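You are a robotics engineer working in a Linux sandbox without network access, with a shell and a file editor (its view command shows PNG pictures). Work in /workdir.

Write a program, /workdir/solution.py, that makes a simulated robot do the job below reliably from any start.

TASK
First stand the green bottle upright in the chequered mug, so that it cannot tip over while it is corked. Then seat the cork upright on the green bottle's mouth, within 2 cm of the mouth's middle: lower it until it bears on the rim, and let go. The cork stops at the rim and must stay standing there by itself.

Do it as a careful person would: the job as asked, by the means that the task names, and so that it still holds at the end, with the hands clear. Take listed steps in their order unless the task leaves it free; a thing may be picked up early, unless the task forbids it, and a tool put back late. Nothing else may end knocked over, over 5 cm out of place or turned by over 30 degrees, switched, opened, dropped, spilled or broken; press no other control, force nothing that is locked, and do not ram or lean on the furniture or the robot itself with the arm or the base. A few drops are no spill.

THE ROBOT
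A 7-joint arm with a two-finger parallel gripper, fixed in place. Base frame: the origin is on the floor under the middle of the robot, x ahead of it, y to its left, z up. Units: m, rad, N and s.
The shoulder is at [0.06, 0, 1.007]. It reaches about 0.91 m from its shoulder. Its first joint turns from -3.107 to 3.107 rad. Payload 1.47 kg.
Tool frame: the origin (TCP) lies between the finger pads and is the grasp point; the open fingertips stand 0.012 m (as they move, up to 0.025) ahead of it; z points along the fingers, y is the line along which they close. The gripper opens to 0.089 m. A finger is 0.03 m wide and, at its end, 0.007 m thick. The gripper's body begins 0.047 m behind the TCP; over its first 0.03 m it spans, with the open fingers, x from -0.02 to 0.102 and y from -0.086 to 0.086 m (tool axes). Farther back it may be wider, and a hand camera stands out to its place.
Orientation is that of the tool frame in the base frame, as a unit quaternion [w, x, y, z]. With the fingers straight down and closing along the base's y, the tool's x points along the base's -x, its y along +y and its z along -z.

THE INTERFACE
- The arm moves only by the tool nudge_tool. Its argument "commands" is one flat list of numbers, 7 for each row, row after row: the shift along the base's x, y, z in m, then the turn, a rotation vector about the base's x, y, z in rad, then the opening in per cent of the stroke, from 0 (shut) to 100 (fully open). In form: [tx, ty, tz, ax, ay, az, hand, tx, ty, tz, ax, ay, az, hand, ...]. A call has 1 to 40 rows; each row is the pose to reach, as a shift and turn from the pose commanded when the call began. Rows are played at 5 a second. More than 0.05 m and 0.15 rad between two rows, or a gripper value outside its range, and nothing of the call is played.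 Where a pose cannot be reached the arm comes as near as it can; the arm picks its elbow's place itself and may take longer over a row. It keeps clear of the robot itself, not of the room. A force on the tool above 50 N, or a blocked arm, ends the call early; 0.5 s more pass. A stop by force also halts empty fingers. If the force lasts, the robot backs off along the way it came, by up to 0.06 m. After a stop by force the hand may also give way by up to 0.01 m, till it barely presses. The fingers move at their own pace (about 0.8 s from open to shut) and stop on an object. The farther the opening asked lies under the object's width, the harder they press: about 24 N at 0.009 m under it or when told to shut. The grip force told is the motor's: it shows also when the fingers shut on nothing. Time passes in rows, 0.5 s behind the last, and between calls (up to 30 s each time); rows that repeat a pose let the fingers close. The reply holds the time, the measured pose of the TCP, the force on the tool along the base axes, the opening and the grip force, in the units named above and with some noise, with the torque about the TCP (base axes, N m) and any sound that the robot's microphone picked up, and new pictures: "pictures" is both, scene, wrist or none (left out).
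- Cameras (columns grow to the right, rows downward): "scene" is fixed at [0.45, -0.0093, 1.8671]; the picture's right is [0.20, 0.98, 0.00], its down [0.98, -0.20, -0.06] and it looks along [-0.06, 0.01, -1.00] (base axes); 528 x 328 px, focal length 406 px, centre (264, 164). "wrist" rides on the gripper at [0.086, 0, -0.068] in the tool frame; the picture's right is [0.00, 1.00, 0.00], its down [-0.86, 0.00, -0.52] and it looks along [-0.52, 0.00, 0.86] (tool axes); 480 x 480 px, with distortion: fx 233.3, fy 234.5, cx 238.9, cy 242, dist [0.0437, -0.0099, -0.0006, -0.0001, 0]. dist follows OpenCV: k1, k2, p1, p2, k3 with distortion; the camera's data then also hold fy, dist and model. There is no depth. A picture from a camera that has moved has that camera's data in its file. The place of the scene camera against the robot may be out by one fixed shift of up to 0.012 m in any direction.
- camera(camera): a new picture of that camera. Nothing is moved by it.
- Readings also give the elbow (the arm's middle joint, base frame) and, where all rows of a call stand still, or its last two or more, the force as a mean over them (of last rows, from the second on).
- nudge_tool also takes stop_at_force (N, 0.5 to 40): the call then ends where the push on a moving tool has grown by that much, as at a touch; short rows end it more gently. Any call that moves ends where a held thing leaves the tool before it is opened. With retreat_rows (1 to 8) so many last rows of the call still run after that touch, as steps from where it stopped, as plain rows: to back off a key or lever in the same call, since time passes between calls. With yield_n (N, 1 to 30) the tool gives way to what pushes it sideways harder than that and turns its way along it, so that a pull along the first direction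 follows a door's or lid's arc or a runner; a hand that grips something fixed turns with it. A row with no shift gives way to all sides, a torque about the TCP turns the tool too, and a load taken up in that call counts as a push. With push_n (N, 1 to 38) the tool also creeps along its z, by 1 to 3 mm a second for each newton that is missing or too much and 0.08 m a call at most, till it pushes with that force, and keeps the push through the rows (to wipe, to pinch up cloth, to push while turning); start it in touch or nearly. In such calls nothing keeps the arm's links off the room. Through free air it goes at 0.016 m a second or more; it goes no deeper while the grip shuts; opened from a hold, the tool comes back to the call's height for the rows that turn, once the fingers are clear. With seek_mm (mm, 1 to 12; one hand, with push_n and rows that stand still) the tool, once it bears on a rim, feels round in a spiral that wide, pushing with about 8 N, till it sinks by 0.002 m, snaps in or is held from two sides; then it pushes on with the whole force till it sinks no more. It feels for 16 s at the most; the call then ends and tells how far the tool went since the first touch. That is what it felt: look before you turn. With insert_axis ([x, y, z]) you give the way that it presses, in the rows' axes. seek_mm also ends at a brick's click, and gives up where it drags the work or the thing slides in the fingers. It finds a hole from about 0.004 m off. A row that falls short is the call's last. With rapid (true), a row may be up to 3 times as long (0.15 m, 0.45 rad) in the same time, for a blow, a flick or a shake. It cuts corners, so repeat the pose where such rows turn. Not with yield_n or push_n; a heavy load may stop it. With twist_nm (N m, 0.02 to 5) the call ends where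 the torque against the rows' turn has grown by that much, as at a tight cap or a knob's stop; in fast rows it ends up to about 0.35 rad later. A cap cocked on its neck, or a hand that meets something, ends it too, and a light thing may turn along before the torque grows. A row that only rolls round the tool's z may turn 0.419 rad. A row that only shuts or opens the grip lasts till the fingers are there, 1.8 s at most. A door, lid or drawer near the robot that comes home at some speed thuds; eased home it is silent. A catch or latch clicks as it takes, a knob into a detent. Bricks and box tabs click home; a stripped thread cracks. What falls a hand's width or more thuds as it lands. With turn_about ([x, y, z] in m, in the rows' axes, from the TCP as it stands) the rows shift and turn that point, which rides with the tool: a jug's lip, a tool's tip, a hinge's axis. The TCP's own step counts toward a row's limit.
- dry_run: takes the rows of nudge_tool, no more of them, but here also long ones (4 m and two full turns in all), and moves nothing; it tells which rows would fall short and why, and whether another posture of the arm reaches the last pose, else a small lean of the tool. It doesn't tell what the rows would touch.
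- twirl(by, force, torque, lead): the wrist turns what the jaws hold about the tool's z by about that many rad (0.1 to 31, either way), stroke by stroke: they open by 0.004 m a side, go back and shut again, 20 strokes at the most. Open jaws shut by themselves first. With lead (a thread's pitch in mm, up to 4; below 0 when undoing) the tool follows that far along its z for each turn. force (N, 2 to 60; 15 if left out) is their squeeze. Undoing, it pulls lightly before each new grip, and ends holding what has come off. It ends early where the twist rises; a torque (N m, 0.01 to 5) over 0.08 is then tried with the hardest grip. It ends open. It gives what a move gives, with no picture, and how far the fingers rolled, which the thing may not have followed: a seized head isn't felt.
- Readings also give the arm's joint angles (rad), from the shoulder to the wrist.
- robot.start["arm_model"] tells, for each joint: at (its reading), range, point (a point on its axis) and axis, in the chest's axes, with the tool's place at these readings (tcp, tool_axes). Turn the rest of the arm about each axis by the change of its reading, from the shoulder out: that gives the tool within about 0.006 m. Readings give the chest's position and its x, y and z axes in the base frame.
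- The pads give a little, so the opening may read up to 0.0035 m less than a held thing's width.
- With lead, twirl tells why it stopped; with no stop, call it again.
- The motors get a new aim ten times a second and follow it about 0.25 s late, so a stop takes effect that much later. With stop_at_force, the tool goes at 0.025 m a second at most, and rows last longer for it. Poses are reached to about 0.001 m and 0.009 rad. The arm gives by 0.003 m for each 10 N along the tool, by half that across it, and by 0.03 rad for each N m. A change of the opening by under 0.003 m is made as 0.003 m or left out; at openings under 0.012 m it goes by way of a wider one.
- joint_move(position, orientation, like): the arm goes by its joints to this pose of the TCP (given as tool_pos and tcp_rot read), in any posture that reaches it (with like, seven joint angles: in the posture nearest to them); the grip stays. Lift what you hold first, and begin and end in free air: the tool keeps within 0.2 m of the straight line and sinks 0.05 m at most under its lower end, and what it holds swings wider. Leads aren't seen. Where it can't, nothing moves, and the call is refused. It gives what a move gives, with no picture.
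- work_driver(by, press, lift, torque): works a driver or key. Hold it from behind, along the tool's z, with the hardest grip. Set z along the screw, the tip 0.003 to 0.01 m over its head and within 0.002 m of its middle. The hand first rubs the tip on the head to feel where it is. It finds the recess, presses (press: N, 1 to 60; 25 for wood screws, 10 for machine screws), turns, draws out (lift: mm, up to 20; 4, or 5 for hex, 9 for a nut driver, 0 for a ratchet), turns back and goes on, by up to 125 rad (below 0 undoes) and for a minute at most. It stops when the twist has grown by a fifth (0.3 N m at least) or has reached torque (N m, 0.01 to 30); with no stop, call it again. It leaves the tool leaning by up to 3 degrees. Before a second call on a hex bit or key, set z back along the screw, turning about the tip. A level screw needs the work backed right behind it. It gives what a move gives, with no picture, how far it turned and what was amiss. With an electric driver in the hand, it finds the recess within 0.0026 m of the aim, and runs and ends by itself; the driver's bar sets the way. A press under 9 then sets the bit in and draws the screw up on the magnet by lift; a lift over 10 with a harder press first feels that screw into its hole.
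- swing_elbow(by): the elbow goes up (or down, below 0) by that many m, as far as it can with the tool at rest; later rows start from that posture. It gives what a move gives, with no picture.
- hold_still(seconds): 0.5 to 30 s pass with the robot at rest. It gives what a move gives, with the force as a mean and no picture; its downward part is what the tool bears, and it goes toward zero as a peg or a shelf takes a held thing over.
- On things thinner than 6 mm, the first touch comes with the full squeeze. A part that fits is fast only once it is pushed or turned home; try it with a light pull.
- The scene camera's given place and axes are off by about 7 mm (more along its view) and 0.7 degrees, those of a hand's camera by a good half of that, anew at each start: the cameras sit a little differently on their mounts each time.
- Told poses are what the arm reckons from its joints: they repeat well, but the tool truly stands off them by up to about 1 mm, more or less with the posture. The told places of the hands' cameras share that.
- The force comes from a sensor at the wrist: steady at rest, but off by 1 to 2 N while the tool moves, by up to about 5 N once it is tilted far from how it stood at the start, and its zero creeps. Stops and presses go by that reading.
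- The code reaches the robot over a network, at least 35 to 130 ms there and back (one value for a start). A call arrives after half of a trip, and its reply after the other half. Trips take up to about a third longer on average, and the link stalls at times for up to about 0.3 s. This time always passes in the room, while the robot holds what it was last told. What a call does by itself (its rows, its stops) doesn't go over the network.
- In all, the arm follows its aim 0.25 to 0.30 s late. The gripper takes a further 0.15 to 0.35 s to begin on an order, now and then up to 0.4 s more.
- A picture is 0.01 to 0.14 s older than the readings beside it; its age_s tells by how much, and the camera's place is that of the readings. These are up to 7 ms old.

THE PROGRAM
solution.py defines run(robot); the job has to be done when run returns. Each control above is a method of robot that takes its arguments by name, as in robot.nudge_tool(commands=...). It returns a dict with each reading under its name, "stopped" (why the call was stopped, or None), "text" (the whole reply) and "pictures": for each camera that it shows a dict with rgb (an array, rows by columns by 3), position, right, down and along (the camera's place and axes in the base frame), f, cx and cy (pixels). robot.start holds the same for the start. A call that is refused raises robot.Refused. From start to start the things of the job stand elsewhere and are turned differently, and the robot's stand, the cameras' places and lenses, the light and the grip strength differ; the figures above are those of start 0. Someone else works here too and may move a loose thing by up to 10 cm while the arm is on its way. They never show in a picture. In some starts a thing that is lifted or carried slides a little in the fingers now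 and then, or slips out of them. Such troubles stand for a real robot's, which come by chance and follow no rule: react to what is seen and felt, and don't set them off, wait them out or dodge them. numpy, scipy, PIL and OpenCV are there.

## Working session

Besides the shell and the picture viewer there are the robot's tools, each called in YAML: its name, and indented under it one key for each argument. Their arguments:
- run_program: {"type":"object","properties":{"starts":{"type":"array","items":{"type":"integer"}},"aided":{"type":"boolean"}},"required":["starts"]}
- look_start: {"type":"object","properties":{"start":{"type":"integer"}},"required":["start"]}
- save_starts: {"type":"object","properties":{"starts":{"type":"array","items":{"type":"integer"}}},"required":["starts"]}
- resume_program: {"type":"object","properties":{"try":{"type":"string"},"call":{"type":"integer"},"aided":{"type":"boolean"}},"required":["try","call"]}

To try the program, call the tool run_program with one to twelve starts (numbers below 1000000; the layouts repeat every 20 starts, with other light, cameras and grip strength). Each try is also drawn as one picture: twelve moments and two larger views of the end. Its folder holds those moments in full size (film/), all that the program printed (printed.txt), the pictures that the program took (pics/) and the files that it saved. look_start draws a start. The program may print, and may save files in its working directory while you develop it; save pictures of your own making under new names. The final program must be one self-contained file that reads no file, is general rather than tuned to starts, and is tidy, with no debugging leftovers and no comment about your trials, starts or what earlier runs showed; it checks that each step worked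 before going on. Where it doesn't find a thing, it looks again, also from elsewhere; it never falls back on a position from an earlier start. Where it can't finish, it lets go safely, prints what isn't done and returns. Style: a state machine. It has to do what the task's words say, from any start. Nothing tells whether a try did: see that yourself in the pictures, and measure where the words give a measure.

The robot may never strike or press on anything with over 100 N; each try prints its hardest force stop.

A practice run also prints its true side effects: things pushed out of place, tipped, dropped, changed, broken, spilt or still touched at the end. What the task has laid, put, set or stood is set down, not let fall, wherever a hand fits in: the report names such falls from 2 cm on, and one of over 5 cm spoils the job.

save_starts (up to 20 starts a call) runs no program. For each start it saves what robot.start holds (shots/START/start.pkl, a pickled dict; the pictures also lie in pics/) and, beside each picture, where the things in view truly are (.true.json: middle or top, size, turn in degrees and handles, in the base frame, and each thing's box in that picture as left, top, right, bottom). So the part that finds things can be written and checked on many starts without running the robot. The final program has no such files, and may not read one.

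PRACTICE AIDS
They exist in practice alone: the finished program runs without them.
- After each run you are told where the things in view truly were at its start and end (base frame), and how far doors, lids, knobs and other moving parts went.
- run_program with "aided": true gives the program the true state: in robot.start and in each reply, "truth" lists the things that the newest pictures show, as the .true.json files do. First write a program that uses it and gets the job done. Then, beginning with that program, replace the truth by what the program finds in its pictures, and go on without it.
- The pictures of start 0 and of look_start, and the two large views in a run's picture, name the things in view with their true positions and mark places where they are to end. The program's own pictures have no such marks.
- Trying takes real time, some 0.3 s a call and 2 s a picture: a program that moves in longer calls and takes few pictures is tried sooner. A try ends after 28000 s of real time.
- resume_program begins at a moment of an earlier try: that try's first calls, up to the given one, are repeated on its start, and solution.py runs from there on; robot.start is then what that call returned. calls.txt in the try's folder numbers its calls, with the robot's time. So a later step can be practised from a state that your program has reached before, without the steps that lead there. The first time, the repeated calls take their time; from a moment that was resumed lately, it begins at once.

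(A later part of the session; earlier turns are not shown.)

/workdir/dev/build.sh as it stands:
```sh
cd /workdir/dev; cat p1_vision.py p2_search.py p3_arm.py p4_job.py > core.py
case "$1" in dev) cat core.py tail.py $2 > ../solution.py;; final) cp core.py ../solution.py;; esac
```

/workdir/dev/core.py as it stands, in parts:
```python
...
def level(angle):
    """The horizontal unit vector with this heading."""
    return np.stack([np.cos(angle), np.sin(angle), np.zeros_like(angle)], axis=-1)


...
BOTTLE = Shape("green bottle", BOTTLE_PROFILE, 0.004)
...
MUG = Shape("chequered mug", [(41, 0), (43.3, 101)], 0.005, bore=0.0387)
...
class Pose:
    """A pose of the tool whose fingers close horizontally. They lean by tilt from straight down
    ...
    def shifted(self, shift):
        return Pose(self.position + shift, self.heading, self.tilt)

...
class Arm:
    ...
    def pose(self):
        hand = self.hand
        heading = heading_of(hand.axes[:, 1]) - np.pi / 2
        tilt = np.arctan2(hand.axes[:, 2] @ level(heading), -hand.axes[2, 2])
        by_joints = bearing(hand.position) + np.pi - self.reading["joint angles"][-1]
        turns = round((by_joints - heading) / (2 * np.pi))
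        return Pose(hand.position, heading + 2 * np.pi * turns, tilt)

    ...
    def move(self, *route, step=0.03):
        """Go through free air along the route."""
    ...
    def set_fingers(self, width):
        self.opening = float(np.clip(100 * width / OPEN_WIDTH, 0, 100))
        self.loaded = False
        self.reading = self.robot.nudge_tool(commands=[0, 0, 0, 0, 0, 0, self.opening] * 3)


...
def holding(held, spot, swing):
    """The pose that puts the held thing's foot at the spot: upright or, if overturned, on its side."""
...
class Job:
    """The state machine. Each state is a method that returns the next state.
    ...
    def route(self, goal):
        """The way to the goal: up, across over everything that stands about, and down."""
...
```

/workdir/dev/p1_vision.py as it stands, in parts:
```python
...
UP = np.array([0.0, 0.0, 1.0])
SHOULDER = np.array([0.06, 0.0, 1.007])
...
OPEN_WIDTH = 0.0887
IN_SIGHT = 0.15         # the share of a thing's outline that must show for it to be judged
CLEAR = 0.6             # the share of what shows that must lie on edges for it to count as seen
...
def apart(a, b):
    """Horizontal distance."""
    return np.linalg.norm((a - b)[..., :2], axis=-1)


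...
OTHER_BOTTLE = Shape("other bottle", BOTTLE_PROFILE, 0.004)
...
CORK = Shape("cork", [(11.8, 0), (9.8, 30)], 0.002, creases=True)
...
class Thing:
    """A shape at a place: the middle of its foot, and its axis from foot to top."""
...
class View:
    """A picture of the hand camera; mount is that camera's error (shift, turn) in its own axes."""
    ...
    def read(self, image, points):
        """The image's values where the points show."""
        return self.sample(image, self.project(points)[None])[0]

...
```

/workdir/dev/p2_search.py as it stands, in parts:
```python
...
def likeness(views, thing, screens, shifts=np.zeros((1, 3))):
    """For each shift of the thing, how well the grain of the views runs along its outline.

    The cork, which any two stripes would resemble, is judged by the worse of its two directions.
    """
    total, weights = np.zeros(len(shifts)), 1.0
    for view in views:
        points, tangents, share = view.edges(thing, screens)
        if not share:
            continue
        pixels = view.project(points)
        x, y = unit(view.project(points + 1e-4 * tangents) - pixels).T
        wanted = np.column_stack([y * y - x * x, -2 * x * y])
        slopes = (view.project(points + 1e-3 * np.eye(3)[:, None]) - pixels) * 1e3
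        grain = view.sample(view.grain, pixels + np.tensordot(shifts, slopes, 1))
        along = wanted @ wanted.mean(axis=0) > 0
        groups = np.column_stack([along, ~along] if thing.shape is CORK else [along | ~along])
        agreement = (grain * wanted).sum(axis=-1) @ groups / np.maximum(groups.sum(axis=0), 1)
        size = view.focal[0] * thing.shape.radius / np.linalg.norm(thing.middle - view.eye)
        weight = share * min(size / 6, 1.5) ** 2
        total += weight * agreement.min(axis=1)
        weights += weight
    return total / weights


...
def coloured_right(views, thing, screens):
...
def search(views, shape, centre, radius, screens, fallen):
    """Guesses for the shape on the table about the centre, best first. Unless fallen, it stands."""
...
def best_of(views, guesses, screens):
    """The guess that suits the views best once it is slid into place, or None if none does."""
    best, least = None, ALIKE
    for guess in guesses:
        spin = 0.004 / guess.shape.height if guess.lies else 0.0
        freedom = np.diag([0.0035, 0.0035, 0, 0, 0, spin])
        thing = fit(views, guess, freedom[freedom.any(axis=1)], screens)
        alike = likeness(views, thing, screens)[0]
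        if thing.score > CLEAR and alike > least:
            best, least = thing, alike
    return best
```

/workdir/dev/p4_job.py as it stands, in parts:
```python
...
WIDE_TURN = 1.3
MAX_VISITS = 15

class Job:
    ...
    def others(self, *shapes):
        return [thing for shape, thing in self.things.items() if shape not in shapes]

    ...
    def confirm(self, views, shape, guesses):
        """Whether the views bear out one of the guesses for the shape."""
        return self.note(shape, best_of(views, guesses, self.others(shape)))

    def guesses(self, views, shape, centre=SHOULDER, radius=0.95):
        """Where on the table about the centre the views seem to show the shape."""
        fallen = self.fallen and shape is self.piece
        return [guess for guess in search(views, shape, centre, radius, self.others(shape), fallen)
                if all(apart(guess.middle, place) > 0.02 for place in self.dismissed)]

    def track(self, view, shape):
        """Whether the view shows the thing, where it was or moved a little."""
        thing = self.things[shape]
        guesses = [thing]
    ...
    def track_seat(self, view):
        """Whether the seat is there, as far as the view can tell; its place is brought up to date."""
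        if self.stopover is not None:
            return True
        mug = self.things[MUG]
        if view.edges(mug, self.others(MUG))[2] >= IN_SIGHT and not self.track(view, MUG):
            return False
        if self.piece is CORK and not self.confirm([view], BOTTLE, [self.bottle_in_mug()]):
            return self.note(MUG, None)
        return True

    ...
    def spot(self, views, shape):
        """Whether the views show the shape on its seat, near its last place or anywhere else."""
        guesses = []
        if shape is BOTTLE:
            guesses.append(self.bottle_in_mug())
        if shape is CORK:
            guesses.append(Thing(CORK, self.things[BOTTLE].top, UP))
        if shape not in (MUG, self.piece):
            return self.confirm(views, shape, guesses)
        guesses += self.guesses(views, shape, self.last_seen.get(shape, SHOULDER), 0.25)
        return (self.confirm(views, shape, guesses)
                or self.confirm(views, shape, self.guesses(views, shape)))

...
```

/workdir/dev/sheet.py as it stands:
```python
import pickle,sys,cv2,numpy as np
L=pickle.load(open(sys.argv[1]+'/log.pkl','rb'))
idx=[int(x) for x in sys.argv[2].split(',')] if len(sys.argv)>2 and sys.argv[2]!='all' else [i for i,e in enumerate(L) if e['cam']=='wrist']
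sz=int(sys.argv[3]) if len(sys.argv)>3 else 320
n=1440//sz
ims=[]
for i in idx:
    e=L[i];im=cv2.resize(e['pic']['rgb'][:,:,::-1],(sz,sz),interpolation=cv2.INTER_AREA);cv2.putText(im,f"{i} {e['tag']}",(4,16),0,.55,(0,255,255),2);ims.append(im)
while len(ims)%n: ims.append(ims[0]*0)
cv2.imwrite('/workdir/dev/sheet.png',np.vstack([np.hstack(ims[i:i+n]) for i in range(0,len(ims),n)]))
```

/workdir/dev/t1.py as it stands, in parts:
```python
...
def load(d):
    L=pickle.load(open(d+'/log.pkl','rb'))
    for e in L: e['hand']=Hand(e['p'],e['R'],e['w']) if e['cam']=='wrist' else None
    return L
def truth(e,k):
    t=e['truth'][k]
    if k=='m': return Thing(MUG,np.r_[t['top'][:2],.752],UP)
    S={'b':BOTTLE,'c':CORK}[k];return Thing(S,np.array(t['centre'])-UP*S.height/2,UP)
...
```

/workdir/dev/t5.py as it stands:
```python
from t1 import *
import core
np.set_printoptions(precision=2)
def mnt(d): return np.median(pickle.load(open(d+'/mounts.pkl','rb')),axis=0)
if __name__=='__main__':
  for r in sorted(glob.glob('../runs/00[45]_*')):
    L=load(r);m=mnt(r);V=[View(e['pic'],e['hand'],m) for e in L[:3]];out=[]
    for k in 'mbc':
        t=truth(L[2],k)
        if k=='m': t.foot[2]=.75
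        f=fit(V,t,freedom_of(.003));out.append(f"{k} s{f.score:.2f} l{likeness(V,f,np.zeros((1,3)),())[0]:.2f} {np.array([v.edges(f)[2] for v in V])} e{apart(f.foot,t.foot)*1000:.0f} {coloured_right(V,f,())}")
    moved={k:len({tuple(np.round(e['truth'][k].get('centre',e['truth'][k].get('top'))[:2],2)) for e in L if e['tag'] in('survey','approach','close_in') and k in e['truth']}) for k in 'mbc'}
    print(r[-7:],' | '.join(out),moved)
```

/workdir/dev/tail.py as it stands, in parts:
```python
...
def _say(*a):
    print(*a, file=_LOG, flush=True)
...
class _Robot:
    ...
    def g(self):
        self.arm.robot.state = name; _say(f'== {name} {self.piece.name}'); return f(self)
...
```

View /workdir/runs/007_start58/film.png

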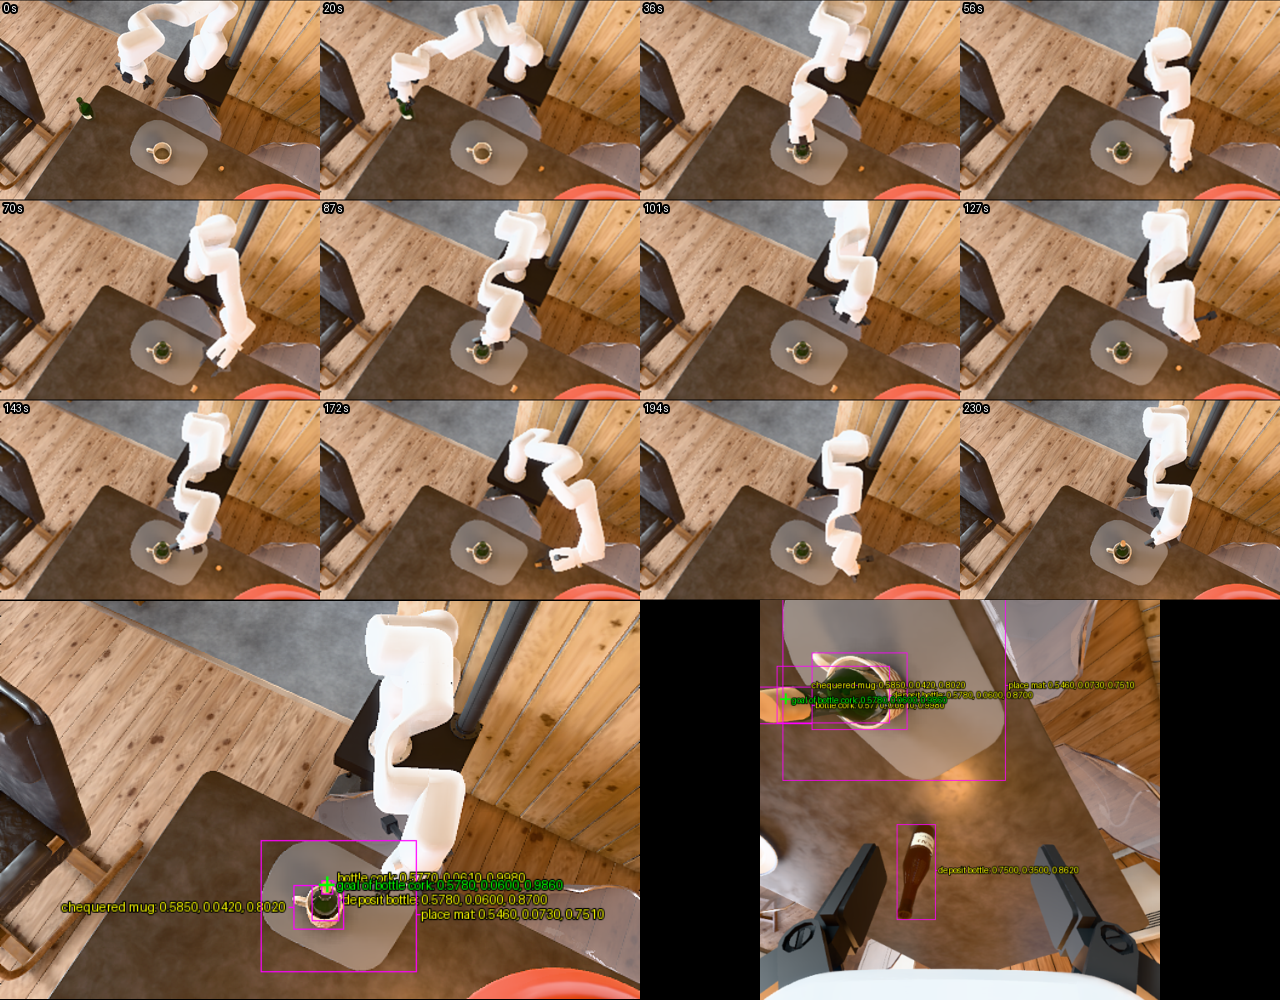

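```bash
cd /workdir; for s in 45; do echo "#### $s"; awk '/DROP/{f=1} f' runs/007_start$s/log.txt | grep -v "every row is in reach" | sed -e 's/b\[[^c]*c\[/c[/' | cut -c1-150 ; done; python3 dev/sheet.py runs/007_start47 24,25,26,27,28,29 480
```

```text
#### 45
== DROP cork
  #38 nudge_tool t64.7 [0.5011, 0.3479, 1.0277] w0.0 F[-0.7, -0.3, -0.5] q[0.5 0.1 0.1 1.8 0.2 1.  2.4] stopped in row 10: the held thing left the too
== after_slip cork
  #39 nudge_tool t66.8 [0.3596, 0.4268, 1.0999] w0.0 F[-0.5, 0.0, 0.0] q[ 0.8  0.2  0.2  1.5 -0.   1.5  2.7]  
  #40 nudge_tool t69.1 [0.3599, 0.4267, 1.0998] w0.0889 F[-0.6, -0.4, -0.1] q[ 0.7  0.2  0.2  1.5 -0.   1.5  2.7]  
== resume cork
== find cork
  #42 nudge_tool t70.3 [0.3608, 0.4279, 1.0999] w0.0889 F[-0.3, 0.1, -0.2] q[ 0.8  0.2  0.2  1.5 -0.   1.5  2.7]  
  #43 shot 14 c[0.456, 0.382, 0.765]0
  #45 nudge_tool t73.0 [0.3665, 0.2402, 1.1003] w0.0889 F[-0.4, 0.0, -0.3] q[ 0.6 -0.3  0.1  2.   0.   1.5  2.6]  
  #46 shot 15 c[0.456, 0.382, 0.765]0
  #48 nudge_tool t75.6 [0.5454, 0.1921, 1.0994] w0.0889 F[-0.6, 0.2, -0.2] q[ 0.4  0.2 -0.   1.5  0.   1.5  2.7]  
  #49 shot 16 c[0.456, 0.382, 0.765]0
     search cork 0.25 True 3 13 4.2s
     fit cork [0.4572 0.3819 0.75  ] ax[0. 0. 1.] s0.99 l0.52 d [-121.1  322.8 -233. ]
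== resume cork
== approach cork
  #51 nudge_tool t84.7 [0.4525, 0.3665, 0.83] w0.0889 F[-0.6, 0.0, -0.9] q[0.6 0.3 0.2 2.2 0.4 0.4 2.3]  
  #52 shot 17 c[0.456, 0.382, 0.765]0
     fit cork [0.4559 0.3826 0.75  ] ax[0. 0. 1.] s1.00 l0.64 d [-1.3  0.7  0. ]
== close_in cork
  #53 nudge_tool t88.3 [0.4558, 0.3823, 0.7861] w0.0889 F[-0.3, -0.2, -1.0] q[0.6 0.4 0.2 2.2 0.4 0.3 2.2]  
  #54 shot 18 c[0.456, 0.382, 0.765]0
     fit cork [0.4556 0.3823 0.75  ] ax[0. 0. 1.] s0.99 l0.59 d [-0.3 -0.3  0. ]
== grip cork
  #55 nudge_tool t91.3 [0.4559, 0.3825, 0.7858] w0.0224 F[-0.7, 0.0, -1.0] q[0.6 0.4 0.1 2.2 0.4 0.3 2.2]  
  #56 nudge_tool t92.8 [0.4554, 0.3824, 0.8157] w0.0224 F[-0.7, 0.1, -1.1] q[0.6 0.3 0.1 2.2 0.4 0.3 2.3]  
  #57 shot 19 c[0.456, 0.382, 0.795]0
     fit cork [0.4559 0.3828 0.7795] ax[0.005 0.023 1.   ] s1.00 d [ 0.5  0.6 -0.4]
== DROP cork
  #58 nudge_tool t97.8 [0.559, 0.317, 0.8993] w0.022 F[-0.7, 0.4, 0.7] q[ 0.7  0.7 -0.   1.2 -0.2  1.5  2.6]  
  #59 nudge_tool t99.7 [0.5589, 0.317, 0.8994] w0.0598 F[-0.9, 0.2, 0.9] q[ 0.7  0.7 -0.   1.2 -0.2  1.5  2.6]  
  #60 hold_still t102.4 [0.5589, 0.317, 0.8994] w0.0598 F[-0.7, 0.1, 0.7] q[ 0.7  0.7 -0.   1.2 -0.2  1.5  2.6]  
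== after_slip cork
  #61 nudge_tool t105.7 [0.4069, 0.3898, 1.0999] w0.0598 F[-0.6, 0.1, 0.1] q[ 0.8  0.2  0.1  1.5 -0.   1.5  2.7]  
  #62 nudge_tool t107.3 [0.407, 0.3896, 1.0998] w0.0889 F[-0.5, 0.1, 0.0] q[ 0.8  0.2  0.1  1.5 -0.   1.5  2.7]  
== resume cork
== find cork
  #64 nudge_tool t108.5 [0.4078, 0.3899, 1.0998] w0.0889 F[-0.7, -0.1, -0.2] q[ 0.8  0.2  0.1  1.5 -0.   1.5  2.7]  
  #65 shot 20 c[0.569, 0.38, 0.761]94
  #67 nudge_tool t111.1 [0.3913, 0.2045, 1.1003] w0.0889 F[-0.7, 0.2, 0.1] q[ 0.6 -0.3 -0.   2.  -0.   1.5  2.7]  
  #68 shot 21 c[0.569, 0.38, 0.761]94
  #70 nudge_tool t113.6 [0.5652, 0.1348, 1.1] w0.0889 F[-0.7, 0.1, -0.3] q[ 0.4  0.2 -0.2  1.4  0.   1.5  2.6]  
  #71 shot 22 c[0.569, 0.38, 0.761]94
     search cork 0.25 True 3 14 5.0s
     fit cork [0.5669 0.0614 0.983 ] ax[0. 0. 1.] s0.84 l0.48 d [-11.4   2.3   0. ]
== resume cork
== approach cork
  #73 nudge_tool t121.6 [0.5528, 0.0512, 1.0631] w0.0889 F[-0.5, -0.3, -1.1] q[ 0.3 -0.2 -0.3  2.1  0.2  1.   2.5]  
  #74 shot 23 c[0.569, 0.38, 0.761]94
     fit None cork
== find cork
  #76 nudge_tool t126.3 [0.4071, 0.3909, 1.1005] w0.0889 F[-0.3, -0.1, 0.0] q[ 0.7  0.2  0.2  1.5 -0.   1.5  2.7]  
  #77 shot 24 c[0.569, 0.38, 0.761]94
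  #79 nudge_tool t128.9 [0.3927, 0.2042, 1.0992] w0.0889 F[-0.7, 0.1, 0.1] q[ 0.6 -0.3 -0.   2.  -0.   1.5  2.7]  
  #80 shot 25 c[0.569, 0.38, 0.761]94
  #82 nudge_tool t131.5 [0.5647, 0.1341, 1.1001] w0.0889 F[-0.4, -0.1, -0.1] q[ 0.4  0.2 -0.2  1.4  0.   1.5  2.6]  
  #83 shot 26 c[0.569, 0.38, 0.761]94
     search cork 0.25 True 3 14 4.6s
     fit cork [0.5672 0.0613 0.983 ] ax[0. 0. 1.] s0.79 l0.48 d [-11.1   2.2   0. ]
== resume cork
== approach cork
  #85 nudge_tool t139.1 [0.5532, 0.0523, 1.0631] w0.0889 F[-0.4, -0.2, -1.2] q[ 0.3 -0.2 -0.3  2.1  0.2  1.   2.5]  
  #86 shot 27 c[0.569, 0.38, 0.761]94
     fit None cork
== find cork
  #88 nudge_tool t143.6 [0.407, 0.3902, 1.0997] w0.0889 F[-0.7, 0.1, -0.5] q[ 0.7  0.2  0.2  1.5 -0.   1.5  2.7]  
  #89 shot 28 c[0.569, 0.38, 0.761]94
  #91 nudge_tool t146.9 [0.3923, 0.2052, 1.1004] w0.0889 F[-0.6, 0.4, -0.1] q[ 0.6 -0.3 -0.   2.  -0.   1.5  2.7]  
  #92 shot 29 c[0.569, 0.38, 0.761]94
  #94 nudge_tool t149.5 [0.5643, 0.1336, 1.0993] w0.0889 F[-0.5, 0.2, -0.4] q[ 0.4  0.2 -0.2  1.5  0.   1.5  2.6]  
  #95 shot 30 c[0.569, 0.38, 0.761]94
     search cork 0.25 True 3 14 4.7s
     fit cork [0.5666 0.0614 0.983 ] ax[0. 0. 1.] s0.79 l0.45 d [-11.7   2.3   0. ]
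== resume cork
== approach cork
  #97 nudge_tool t157.1 [0.5529, 0.0525, 1.0638] w0.0889 F[-0.2, -0.1, -1.2] q[ 0.3 -0.2 -0.3  2.   0.2  1.   2.5]  
  #98 shot 31 c[0.569, 0.38, 0.761]94
     fit cork [0.6048 0.0197 0.7618] ax[ 0.261 -0.963 -0.067] s0.83 l0.28 d [  38.2  -41.7 -221.2]
== approach cork
== find cork
  #100 nudge_tool t162.4 [0.407, 0.3893, 1.0999] w0.0889 F[-0.5, 0.3, -0.1] q[ 0.7  0.2  0.2  1.5 -0.   1.5  2.7]  
  #101 shot 32 c[0.569, 0.38, 0.761]94
  #103 nudge_tool t165.0 [0.3928, 0.2044, 1.1004] w0.0889 F[-0.4, 0.2, -0.2] q[ 0.6 -0.3 -0.   2.  -0.   1.5  2.7]  
  #104 shot 33 c[0.569, 0.38, 0.761]94
  #106 nudge_tool t167.7 [0.5645, 0.1334, 1.0992] w0.0889 F[-0.2, 0.0, 0.2] q[ 0.4  0.2 -0.2  1.5  0.   1.5  2.6]  
  #107 shot 34 c[0.569, 0.38, 0.761]94
     search cork 0.25 True 3 14 4.6s
     fit cork [0.5736 0.3942 0.7618] ax[-0.206 -0.976 -0.067] s0.84 l0.37 d [  -4.7  335.1 -221.2]
== resume cork
== approach cork
  #108 nudge_tool t174.7 [0.5301, 0.1252, 1.1504] w0.0889 F[-0.2, 0.3, -0.3] q[ 0.4  0.1 -0.2  1.4  0.   1.6  2.6]  
  #109 joint_move t179.3 [0.4057, 0.2396, 1.1498] w0.0889 F[-0.6, 0.3, -0.2] q[ 0.6 -0.2  0.   1.7  0.   1.6 -0.8]  
  #111 nudge_tool t183.3 [0.5639, 0.3508, 0.8257] w0.0889 F[-0.8, -0.1, -0.6] q[ 0.6  0.5 -0.   1.8  0.5  0.6 -1.2]  
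  #112 shot 35 c[0.569, 0.38, 0.761]94
     fit cork [0.5715 0.3953 0.7618] ax[-0.205 -0.977 -0.067] s0.94 l0.54 d [-2.1  1.1  0. ]
== close_in cork
  #113 nudge_tool t187.0 [0.5659, 0.3671, 0.7811] w0.0889 F[-0.6, -0.2, -0.8] q[ 0.6  0.6  0.   1.8  0.5  0.5 -1.2]  
  #114 shot 36 c[0.569, 0.38, 0.761]94
     fit cork [0.5717 0.3954 0.7618] ax[-0.213 -0.975 -0.067] s1.00 l0.60 d [0.3 0.1 0. ]
== grip cork
  #115 nudge_tool t190.1 [0.5658, 0.367, 0.7811] w0.022 F[-0.7, 0.0, -0.2] q[ 0.6  0.6  0.   1.8  0.5  0.5 -1.2]  
  #116 nudge_tool t191.6 [0.5653, 0.3671, 0.8111] w0.022 F[-0.7, 0.0, -0.7] q[ 0.6  0.6 -0.   1.8  0.5  0.6 -1.2]  
  #117 shot 37 c[0.568, 0.38, 0.791]94
     fit cork [0.5711 0.3955 0.792 ] ax[-0.204 -0.977 -0.068] s0.97 d [-0.2  0.   0.3]
== carry cork
  #118 dry would fall short: row 8, 9, 10, 11, 12 (row 8: the arm is stretched; short by 0.026 m and 0.279 rad; another posture of the arm reaches the
  #120 nudge_tool t196.1 [0.5427, 0.2917, 1.0984] w0.0 F[-0.3, 0.3, -0.1] q[ 0.6  0.3 -0.1  1.2  0.   1.6 -1.1] stopped in row 17: the held thing left
== after_slip cork
  #121 nudge_tool t197.7 [0.4775, 0.253, 1.1501] w0.0 F[-0.5, 0.0, 0.2] q[ 0.6  0.1 -0.   1.4  0.   1.6 -1.1]  
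  #122 joint_move t202.8 [0.3391, 0.3139, 1.15] w0.0 F[-0.7, 0.3, -0.1] q[ 0.7 -0.2  0.1  1.7  0.   1.6  2.6]  
  #123 nudge_tool t204.5 [0.406, 0.3908, 1.0997] w0.0 F[-0.5, 0.4, -0.2] q[ 0.8  0.2  0.1  1.5 -0.   1.5  2.7]  
  #124 nudge_tool t206.8 [0.4059, 0.3908, 1.0999] w0.0886 F[-0.5, 0.3, 0.0] q[ 0.8  0.2  0.1  1.5 -0.   1.5  2.7]  
== resume cork
== find cork
  #126 nudge_tool t208.0 [0.4059, 0.3908, 1.0999] w0.0886 F[-0.4, 0.4, 0.2] q[ 0.8  0.2  0.1  1.5 -0.   1.5  2.7]  
  #127 shot 38 c[0.553, 0.377, 0.761]94
  #129 nudge_tool t210.5 [0.3919, 0.2048, 1.1001] w0.0886 F[-0.7, 0.3, 0.0] q[ 0.7 -0.3 -0.1  2.  -0.   1.5  2.7]  
  #130 shot 39 c[0.553, 0.377, 0.761]94
  #132 nudge_tool t213.1 [0.5643, 0.1352, 1.1] w0.0886 F[-0.7, 0.2, -0.2] q[ 0.5  0.2 -0.2  1.4  0.   1.5  2.6]  
  #133 shot 40 c[0.553, 0.377, 0.761]94
     search cork 0.25 True 3 13 5.4s
     fit cork [0.5671 0.0615 0.983 ] ax[0. 0. 1.] s0.78 l0.49 d [-11.2   2.4   0. ]
== resume cork
== approach cork
  #135 nudge_tool t221.4 [0.553, 0.0524, 1.063] w0.0886 F[-0.4, 0.2, -1.3] q[ 0.4 -0.2 -0.3  2.1  0.1  1.   2.5]  
  #136 shot 41 c[0.553, 0.377, 0.761]94
     fit cork [0.6042 0.0202 0.7618] ax[ 0.276 -0.959 -0.067] s0.92 l0.25 d [  37.1  -41.3 -221.2]
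== approach cork
== find cork
  #138 nudge_tool t226.0 [0.4064, 0.3914, 1.1001] w0.0886 F[-0.2, 0.5, -0.2] q[ 0.7  0.2  0.1  1.4 -0.   1.5  2.7]  
  #139 shot 42 c[0.553, 0.377, 0.761]94
  #141 nudge_tool t228.6 [0.3925, 0.205, 1.1002] w0.0886 F[-0.7, 0.4, -0.3] q[ 0.6 -0.3 -0.1  2.  -0.   1.5  2.7]  
  #142 shot 43 c[0.553, 0.377, 0.761]94
  #144 nudge_tool t231.1 [0.564, 0.1349, 1.0997] w0.0886 F[-0.4, 0.5, 0.2] q[ 0.5  0.2 -0.2  1.5  0.   1.5  2.6]  
  #145 shot 44 c[0.553, 0.377, 0.761]94
     search cork 0.25 True 3 12 4.9s
     fit cork [0.5639 0.3875 0.7618] ax[-0.591 -0.804 -0.067] s0.84 l0.39 d [ -14.4  328.3 -221.2]
== resume cork
== approach cork
  #146 nudge_tool t238.3 [0.5304, 0.1262, 1.1505] w0.0886 F[-0.2, 0.5, -0.2] q[ 0.5  0.1 -0.2  1.4  0.   1.6  2.6]  
  #147 joint_move t242.5 [0.3978, 0.249, 1.1501] w0.0886 F[-0.1, 0.5, 0.2] q[ 0.8 -0.2 -0.1  1.7 -0.   1.6 -0.3]  
  #149 nudge_tool t246.5 [0.538, 0.3511, 0.8256] w0.0886 F[-0.5, 0.4, -0.8] q[ 0.7  0.4 -0.   2.   0.3  0.4 -0.6]  
  #150 shot 45 c[0.553, 0.377, 0.761]94
     fit cork [0.5619 0.3887 0.7618] ax[-0.597 -0.8   -0.067] s0.94 l0.55 d [-2.1  1.2  0. ]
== close_in cork
  #151 nudge_tool t250.0 [0.5454, 0.366, 0.7812] w0.0886 F[-0.5, 0.2, -0.6] q[ 0.7  0.6 -0.   2.   0.4  0.3 -0.6]  
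  #152 shot 46 c[0.553, 0.377, 0.761]94
     fit cork [0.562  0.3891 0.7618] ax[-0.597 -0.799 -0.067] s0.99 l0.61 d [0.1 0.4 0. ]
== grip cork
  #153 nudge_tool t252.9 [0.5449, 0.3663, 0.7806] w0.0224 F[-0.6, 0.2, -0.8] q[ 0.7  0.6 -0.   2.   0.4  0.3 -0.6]  
  #154 nudge_tool t254.5 [0.5448, 0.3661, 0.8108] w0.0224 F[-0.5, 0.3, -1.0] q[ 0.7  0.5 -0.1  2.   0.4  0.3 -0.6]  
  #155 shot 47 c[0.553, 0.377, 0.791]94
     fit cork [0.5619 0.389  0.7925] ax[-0.604 -0.793 -0.08 ] s0.96 d [0.1 0.1 0.5]
== carry cork
  #157 nudge_tool t260.7 [0.5534, 0.2602, 1.0994] w0.0224 F[-0.6, 0.2, 1.3] q[ 0.6  0.5 -0.3  0.9  0.2  1.9  0.4]  
  #158 nudge_tool t266.6 [0.5667, 0.0822, 1.0992] w0.0224 F[-1.7, 0.3, -1.3] q[ 0.1  0.2 -0.4  1.8  1.1  1.7  1.1]  
  #159 nudge_tool t269.1 [0.5699, 0.0405, 1.0501] w0.0224 F[-2.0, 0.4, -2.5] q[ 0.1  0.1 -0.5  2.2  1.4  1.4  1. ]  
  #160 shot 48 c[0.578, 0.059, 1.039]0
     fit cork [0.5799 0.0631 1.0253] ax[-0.006 -0.023  1.   ] s0.98 d [1.7 3.8 2.1]
     fit bottle [0.5782 0.0595 0.758 ] ax[0. 0. 1.] s0.98 l0.34 d [-0.1  0.3  0. ]
== aim cork
  #161 nudge_tool t270.7 [0.5691, 0.0376, 1.0236] w0.0224 F[-2.1, 0.2, -2.5] q[ 0.1  0.1 -0.5  2.2  1.4  1.4  0.9]  
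  #162 shot 49 c[0.577, 0.056, 1.012]1
     fit cork [0.5789 0.06   0.9983] ax[ 0.009 -0.004  1.   ] s0.98 d [0.2 0.2 0. ]
     fit bottle [0.5787 0.0607 0.758 ] ax[0. 0. 1.] s0.88 l0.36 d [0.5 1.3 0. ]
== lower cork
  #163 nudge_tool t273.5 [0.5687, 0.0375, 1.0099] w0.0224 F[-1.6, 0.0, -1.7] q[ 0.1  0.1 -0.5  2.2  1.4  1.4  0.9] stopped in row 10: the force on the
  #164 shot 50 c[0.577, 0.056, 0.998]1
     fit cork [0.578  0.0594 0.9841] ax[0.018 0.011 1.   ] s0.96 d [-0.5 -0.5 -0.4]
     fit bottle [0.578  0.0582 0.758 ] ax[0. 0. 1.] s0.94 l0.43 d [-0.7 -2.6  0. ]
== release cork
  #165 nudge_tool t275.3 [0.5687, 0.0375, 1.0099] w0.057 F[-1.7, 0.1, -2.8] q[ 0.1  0.1 -0.5  2.2  1.4  1.4  0.9]  
  #166 nudge_tool t277.2 [0.5436, -0.0195, 1.029] w0.057 F[-1.9, 0.3, -2.6] q[-0.   0.1 -0.5  2.1  1.3  1.5  0.9]  
  #167 nudge_tool t279.1 [0.5436, -0.0194, 1.029] w0.0889 F[-2.1, 0.3, -2.6] q[ 0.   0.1 -0.5  2.1  1.3  1.5  0.9]  
== check cork
  #168 shot 51 c[0.577, 0.056, 0.998]0
  #169 nudge_tool t284.3 [0.5115, 0.2019, 1.0991] w0.0889 F[-0.8, 0.4, 0.1] q[ 0.2  0.1  0.2  1.6 -0.   1.5  2.7]  
  #170 shot 52 c[0.577, 0.056, 0.998]0
     fit cork [0.5774 0.0562 0.983 ] ax[0. 0. 1.] s0.93 l0.39 d [-0.5 -3.2  0. ]
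```

View /workdir/dev/sheet.png

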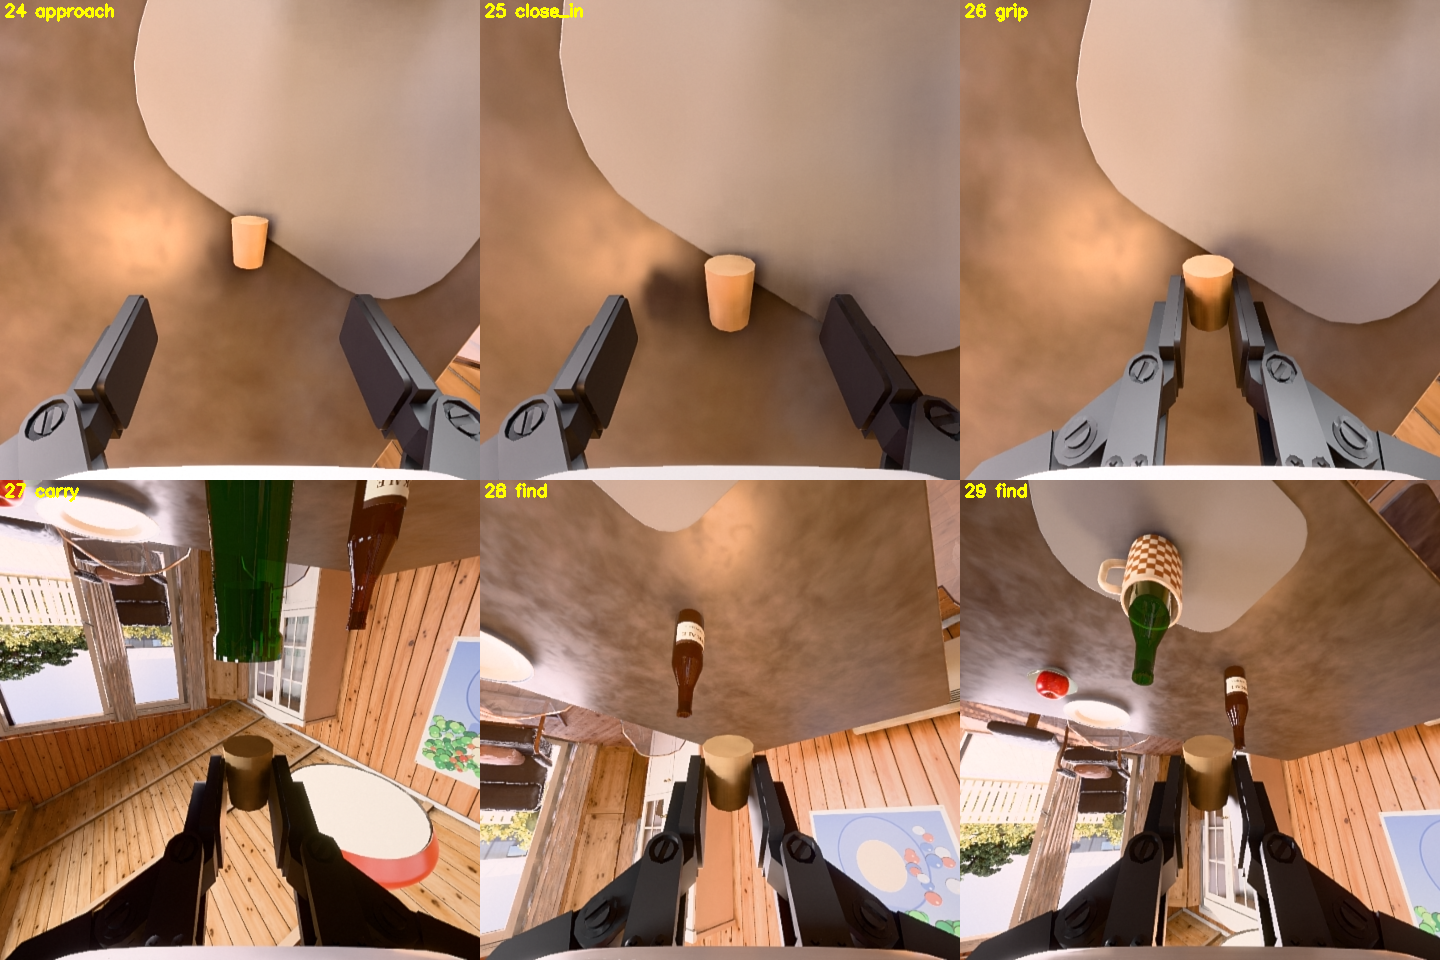

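```bash
cd /workdir/dev; python3 - <<'EOF'
def rep(a,b):
    global s
    assert s.count(a)==1,a
    s=s.replace(a,b)
s=open('p1_vision.py').read()
rep("IN_SIGHT = 0.15 ","IN_SIGHT = 0.07 ")
open('p1_vision.py','w').write(s)
s=open('p2_search.py').read()
rep('''        size = view.focal[0] * thing.shape.radius / np.linalg.norm(thing.middle - view.eye)
        weight = share * min(size / 6, 1.5) ** 2
''','''        length = thing.shape.spacing * view.focal[0] / np.linalg.norm(points - view.eye, axis=1)
        weight = min(length.sum() / 90, 2.0) ** 2
''')
rep('''        if thing.score > CLEAR and alike > least:
            best, least = thing, alike
''','''        if thing.score > CLEAR and alike > least:
            if thing.shape is not CORK or coloured_right(views, thing, screens):
                best, least = thing, alike
''')
open('p2_search.py','w').write(s)
s=open('p4_job.py').read()
rep("[2] >= IN_SIGHT and not","[2] > 0.2 and not")
rep("MAX_VISITS = 15","MAX_VISITS = 30")
rep('''        fallen = self.fallen and shape is self.piece
        return [guess for guess in search(views, shape, centre, radius, self.others(shape), fallen)
                if all(apart(guess.middle, place) > 0.02 for place in self.dismissed)]
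''','''        fallen = self.fallen and shape is self.piece
        return self.sifted(search(views, shape, centre, radius, self.others(shape), fallen))

    def sifted(self, guesses):
        return [guess for guess in guesses
                if all(apart(guess.middle, place) > 0.02 for place in self.dismissed)]
''')
rep('''        guesses += self.guesses(views, shape, self.last_seen.get(shape, SHOULDER), 0.25)
        return (self.confirm(views, shape, guesses)
''','''        near = self.guesses(views, shape, self.last_seen.get(shape, SHOULDER), 0.25)
        return (self.confirm(views, shape, self.sifted(guesses) + near)
''')
open('p4_job.py','w').write(s)
EOF
sh build.sh; cat > t13.py <<'EOF'
from t5 import *
# cork search on find triples and surveys: likeness of true and best false
rows=[]
for r in sorted(glob.glob('../runs/'+sys.argv[1]+'_*')):
    L=load(r);m=mnt(r);i=0;sets=[[0,1,2]]
    while i<len(L)-2:
        if all(e['tag']=='find' and e['w']>.08 for e in L[i:i+3]): sets.append([i,i+1,i+2]);i+=3
        else: i+=1
    seen=set()
    for ii in sets:
        E=[L[i] for i in ii];e=E[1]
        if len(e['truth'])<3: continue
        c=np.array(e['truth']['c']['centre'])
        if tuple(c) in seen: continue
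        seen.add(tuple(c))
        V=[View(x['pic'],x['hand'],m) for x in E];b,mu=truth(e,'b'),truth(e,'m')
        sc=[b,mu,Thing(OTHER_BOTTLE,mu.foot+[.17,.29,-.002],UP)]
        G=search(V,CORK,SHOULDER,.95,sc,ii[0]>0)
        T=best_of(V,[g for g in G if apart(g.middle,c)<.02],sc)
        core.ALIKE=0;F=best_of(V,[g for g in G if apart(g.middle,c)>.04]+[Thing(CORK,b.top,UP)],sc);core.ALIKE=.25
        f=lambda t:'None' if t is None else f"{likeness(V,t,sc)[0]:.2f} s{t.score:.2f} {t.middle} e{apart(t.middle,c)*1000:.0f} ax{t.axis[2]:.1f}"
        print(r[-7:],ii,'tilt',e['truth']['c']['tilt'],'T',f(T),'| F',f(F))
EOF
python3 t13.py 007
```

```text
start40 [0, 1, 2] tilt 0 T 0.44 s1.00 [0.55 0.4  0.77] e2 ax1.0 | F 0.15 s0.76 [ 0.41 -0.08  0.77] e503 ax1.0
start40 [14, 15, 16] tilt 94 T 0.43 s0.87 [0.69 0.33 0.76] e2 ax-0.1 | F None
start40 [20, 21, 22] tilt 0 T 0.47 s0.96 [0.55 0.36 0.77] e1 ax1.0 | F 0.18 s0.79 [0.4  0.3  0.76] e152 ax-0.1
start45 [0, 1, 2] tilt 0 T 0.48 s1.00 [0.5  0.35 0.77] e3 ax1.0 | F 0.16 s0.89 [0.36 0.37 0.77] e141 ax1.0
start45 [14, 15, 16] tilt 0 T 0.56 s0.99 [0.46 0.38 0.77] e1 ax1.0 | F None
start45 [20, 21, 22] tilt 94 T 0.37 s0.90 [0.57 0.38 0.76] e2 ax-0.1 | F 0.20 s0.61 [0.83 0.27 0.76] e280 ax-0.1
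start45 [38, 39, 40] tilt 94 T 0.43 s0.87 [0.55 0.38 0.76] e2 ax-0.1 | F 0.20 s0.67 [0.83 0.27 0.76] e296 ax-0.1
start47 [0, 1, 2] tilt 0 T 0.33 s0.90 [0.5  0.3  0.77] e1 ax1.0 | F 0.18 s0.62 [0.36 0.3  0.77] e137 ax1.0
start47 [14, 15, 16] tilt 5 T 0.30 s0.91 [0.62 0.21 0.77] e3 ax1.0 | F 0.38 s0.89 [0.56 0.01 1.  ] e208 ax1.0
start47 [21, 22, 23] tilt 98 T 0.43 s0.90 [0.56 0.21 0.76] e3 ax-0.1 | F 0.20 s0.67 [0.37 0.23 0.76] e193 ax-0.1
start52 [0, 1, 2] tilt 0 T 0.41 s0.94 [0.5  0.4  0.77] e2 ax1.0 | F 0.12 s0.82 [0.3  0.39 0.77] e198 ax1.0
start52 [14, 15, 16] tilt 94 T 0.43 s0.94 [0.53 0.43 0.76] e3 ax-0.1 | F 0.15 s0.86 [0.62 0.03 0.77] e410 ax1.0
start52 [20, 21, 22] tilt 180 T 0.35 s0.90 [0.53 0.33 0.77] e2 ax1.0 | F 0.23 s0.72 [0.36 0.33 0.77] e171 ax1.0
start55 [0, 1, 2] tilt 0 T 0.44 s1.00 [0.5  0.35 0.77] e5 ax1.0 | F 0.20 s0.78 [0.36 0.24 0.77] e178 ax1.0
start55 [14, 15, 16] tilt 180 T 0.46 s0.93 [0.58 0.33 0.77] e3 ax1.0 | F 0.31 s0.78 [0.36 0.36 0.76] e224 ax-0.1
start55 [27, 28, 29] tilt 0 T 0.33 s0.78 [0.51 0.23 0.77] e2 ax1.0 | F 0.25 s0.73 [0.36 0.32 0.76] e178 ax-0.1
start58 [0, 1, 2] tilt 0 T 0.47 s1.00 [0.5  0.35 0.77] e2 ax1.0 | F 0.16 s0.76 [0.3  0.37 0.77] e205 ax1.0
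start58 [14, 15, 16] tilt 94 T 0.44 s0.91 [0.65 0.27 0.76] e3 ax-0.1 | F 0.20 s0.83 [0.35 0.34 0.76] e303 ax-0.1
start58 [20, 21, 22] tilt 180 T 0.37 s0.94 [0.5  0.34 0.77] e1 ax1.0 | F 0.27 s0.74 [0.35 0.34 0.76] e153 ax-0.1
```

```bash
cd /workdir/dev; cat > setup_bottle.py <<'EOF'


def _setup(job):
    """Practice only: let the bottle fall over once, then let the job go on."""
    import random
    rng = random.Random(int(job.arm.robot.start['pictures']['wrist']['rgb'].sum()))
    carry, done = Job.carry, []
    def wrapped(self):
        if self.piece is BOTTLE and not done:
            done.append(1); _say('== DROP bottle')
            m = self.things[MUG].foot
            at = np.array([m[0] + rng.uniform(.0, .08), m[1] + rng.uniform(-.3, -.22), .765])
            up = holding(self.held, at, rng.choice([.5, 1.2, 2.0, 2.8, 3.6, 4.4, 5.2]))
            if up.swing > 1.5: up = Pose(up.position, up.heading, up.tilt)
            self.arm.move(*self.route(up.shifted(.05 * UP))[:-1], up.shifted(.05 * UP))
            lean = Pose(up.position + rng.choice([-1]) * .06 * level(up.heading), up.heading, up.tilt + .3)
            if up.swing > 1.1: lean = Pose(up.position + .06 * level(up.heading), up.heading, up.tilt - .3)
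            self.arm.move(lean)
            self.arm.set_fingers(.088); self.arm.move(self.arm.pose.shifted(.08 * UP)); self.arm.robot.hold_still(seconds=3)
            raise Slipped
        return carry(self)
    wrapped.__name__ = 'carry'; Job.carry = wrapped
EOF
sh build.sh dev setup_bottle.py
```

```text
(no output)
```

run_program:
  starts: [40,43,45,47,55,58]
  aided: true

```text
start 40: the program ran to its end; ended at 136 s after 77 calls; force stops 0; side effects: none; picture: runs/008_start40/film.png
truly, at the start (base frame, m): deposit bottle middle [0.5, -0.268, 0.862], turned 175.0 degrees; table mug top [0.63, 0.11, 0.758], turned -75.0 degrees; bottle cork middle [0.55, 0.4, 0.765], turned -90.0 degrees
truly, at the end (base frame, m): deposit bottle middle [0.629, 0.108, 0.87], turned 37.0 degrees; bottle cork middle [0.63, 0.109, 0.998], turned -118.0 degrees; chequered mug middle [0.635, 0.092, 0.802], turned -75.0 degrees; place mat middle [0.596, 0.124, 0.751], turned -90.0 degrees; deposit bottle middle [0.8, 0.4, 0.862], turned -90.0 degrees
The green bottle has slipped out of the fingers.
The green bottle stands in the mug and the cork stands on its mouth.

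start 43: the program ran to its end; ended at 183 s after 101 calls; force stops 0; side effects: none; picture: runs/008_start43/film.png
truly, at the start (base frame, m): deposit bottle middle [0.432, -0.237, 0.862], turned -28.0 degrees; table mug top [0.58, 0.11, 0.758], turned -75.0 degrees; bottle cork middle [0.5, 0.4, 0.765], turned -90.0 degrees
truly, at the end (base frame, m): deposit bottle middle [0.579, 0.109, 0.87], turned 143.0 degrees; bottle cork middle [0.579, 0.11, 0.998], turned -132.0 degrees; chequered mug middle [0.585, 0.092, 0.802], turned -75.0 degrees; place mat middle [0.546, 0.123, 0.751], turned -90.0 degrees; deposit bottle middle [0.75, 0.4, 0.862], turned -90.0 degrees
The green bottle has slipped out of the fingers.
The cork has slipped out of the fingers.
The green bottle stands in the mug and the cork stands on its mouth.

start 45: the program ran to its end; ended at 138 s after 76 calls; force stops 0; side effects: none; picture: runs/008_start45/film.png
truly, at the start (base frame, m): deposit bottle middle [0.446, -0.249, 0.862], turned -152.0 degrees; table mug top [0.58, 0.06, 0.758], turned -75.0 degrees; bottle cork middle [0.5, 0.35, 0.765], turned -90.0 degrees; chequered mug middle [0.585, 0.042, 0.802], turned -75.0 degrees; place mat middle [0.546, 0.073, 0.751], turned -90.0 degrees
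truly, at the end (base frame, m): deposit bottle middle [0.579, 0.059, 0.87], turned -117.0 degrees; bottle cork middle [0.579, 0.059, 0.998], turned -122.0 degrees; chequered mug middle [0.585, 0.042, 0.802], turned -75.0 degrees; place mat middle [0.546, 0.073, 0.751], turned -90.0 degrees; deposit bottle middle [0.75, 0.35, 0.862], turned -90.0 degrees
The green bottle has slipped out of the fingers.
The green bottle stands in the mug and the cork stands on its mouth.

start 47: the program ran to its end; ended at 148 s after 77 calls; force stops 0; side effects: none; picture: runs/008_start47/film.png
truly, at the start (base frame, m): deposit bottle middle [0.538, -0.259, 0.862], turned 40.0 degrees; table mug top [0.58, 0.01, 0.758], turned -75.0 degrees; bottle cork middle [0.5, 0.3, 0.765], turned -90.0 degrees
truly, at the end (base frame, m): deposit bottle middle [0.579, 0.009, 0.87], turned -63.0 degrees; bottle cork middle [0.58, 0.009, 0.998], turned -124.0 degrees; chequered mug middle [0.585, -0.008, 0.802], turned -75.0 degrees; deposit bottle middle [0.75, 0.3, 0.862], turned -90.0 degrees; place mat middle [0.546, 0.023, 0.751], turned -90.0 degrees
The green bottle has slipped out of the fingers.
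The green bottle stands in the mug and the cork stands on its mouth.

start 55: the program ran to its end; ended at 331 s after 274 calls; force stops 0; side effects: none; picture: runs/008_start55/film.png
truly, at the start (base frame, m): deposit bottle middle [0.499, -0.326, 0.862], turned 78.0 degrees; table mug top [0.58, 0.06, 0.758], turned -75.0 degrees; bottle cork middle [0.5, 0.35, 0.765], turned -90.0 degrees; chequered mug middle [0.585, 0.042, 0.802], turned -75.0 degrees; place mat middle [0.546, 0.073, 0.751], turned -90.0 degrees
truly, at the end (base frame, m): deposit bottle middle [0.551, -0.173, 0.862], turned -89.0 degrees; table mug top [0.58, 0.058, 0.758], turned -77.0 degrees; bottle cork middle [0.5, 0.35, 0.765], turned -90.0 degrees; chequered mug middle [0.584, 0.04, 0.802], turned -77.0 degrees; place mat middle [0.546, 0.073, 0.751], turned -90.0 degrees
The green bottle has slipped out of the fingers.
The green bottle is not in the mug and the cork is not on the bottle: the step 'resume' keeps failing.

start 58: the program ran to its end; ended at 88 s after 53 calls; force stops 0; side effects: none; picture: runs/008_start58/film.png
truly, at the start (base frame, m): deposit bottle middle [0.574, -0.383, 0.862], turned 73.0 degrees; table mug top [0.58, 0.06, 0.758], turned -75.0 degrees; bottle cork middle [0.5, 0.35, 0.765], turned -90.0 degrees; chequered mug middle [0.585, 0.042, 0.802], turned -75.0 degrees
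truly, at the end (base frame, m): deposit bottle middle [0.579, 0.059, 0.87], turned 117.0 degrees; bottle cork middle [0.579, 0.06, 0.998], turned -121.0 degrees; chequered mug middle [0.585, 0.042, 0.802], turned -75.0 degrees; place mat middle [0.546, 0.073, 0.751], turned -90.0 degrees; deposit bottle middle [0.75, 0.35, 0.862], turned -90.0 degrees
The green bottle stands in the mug and the cork stands on its mouth.
```

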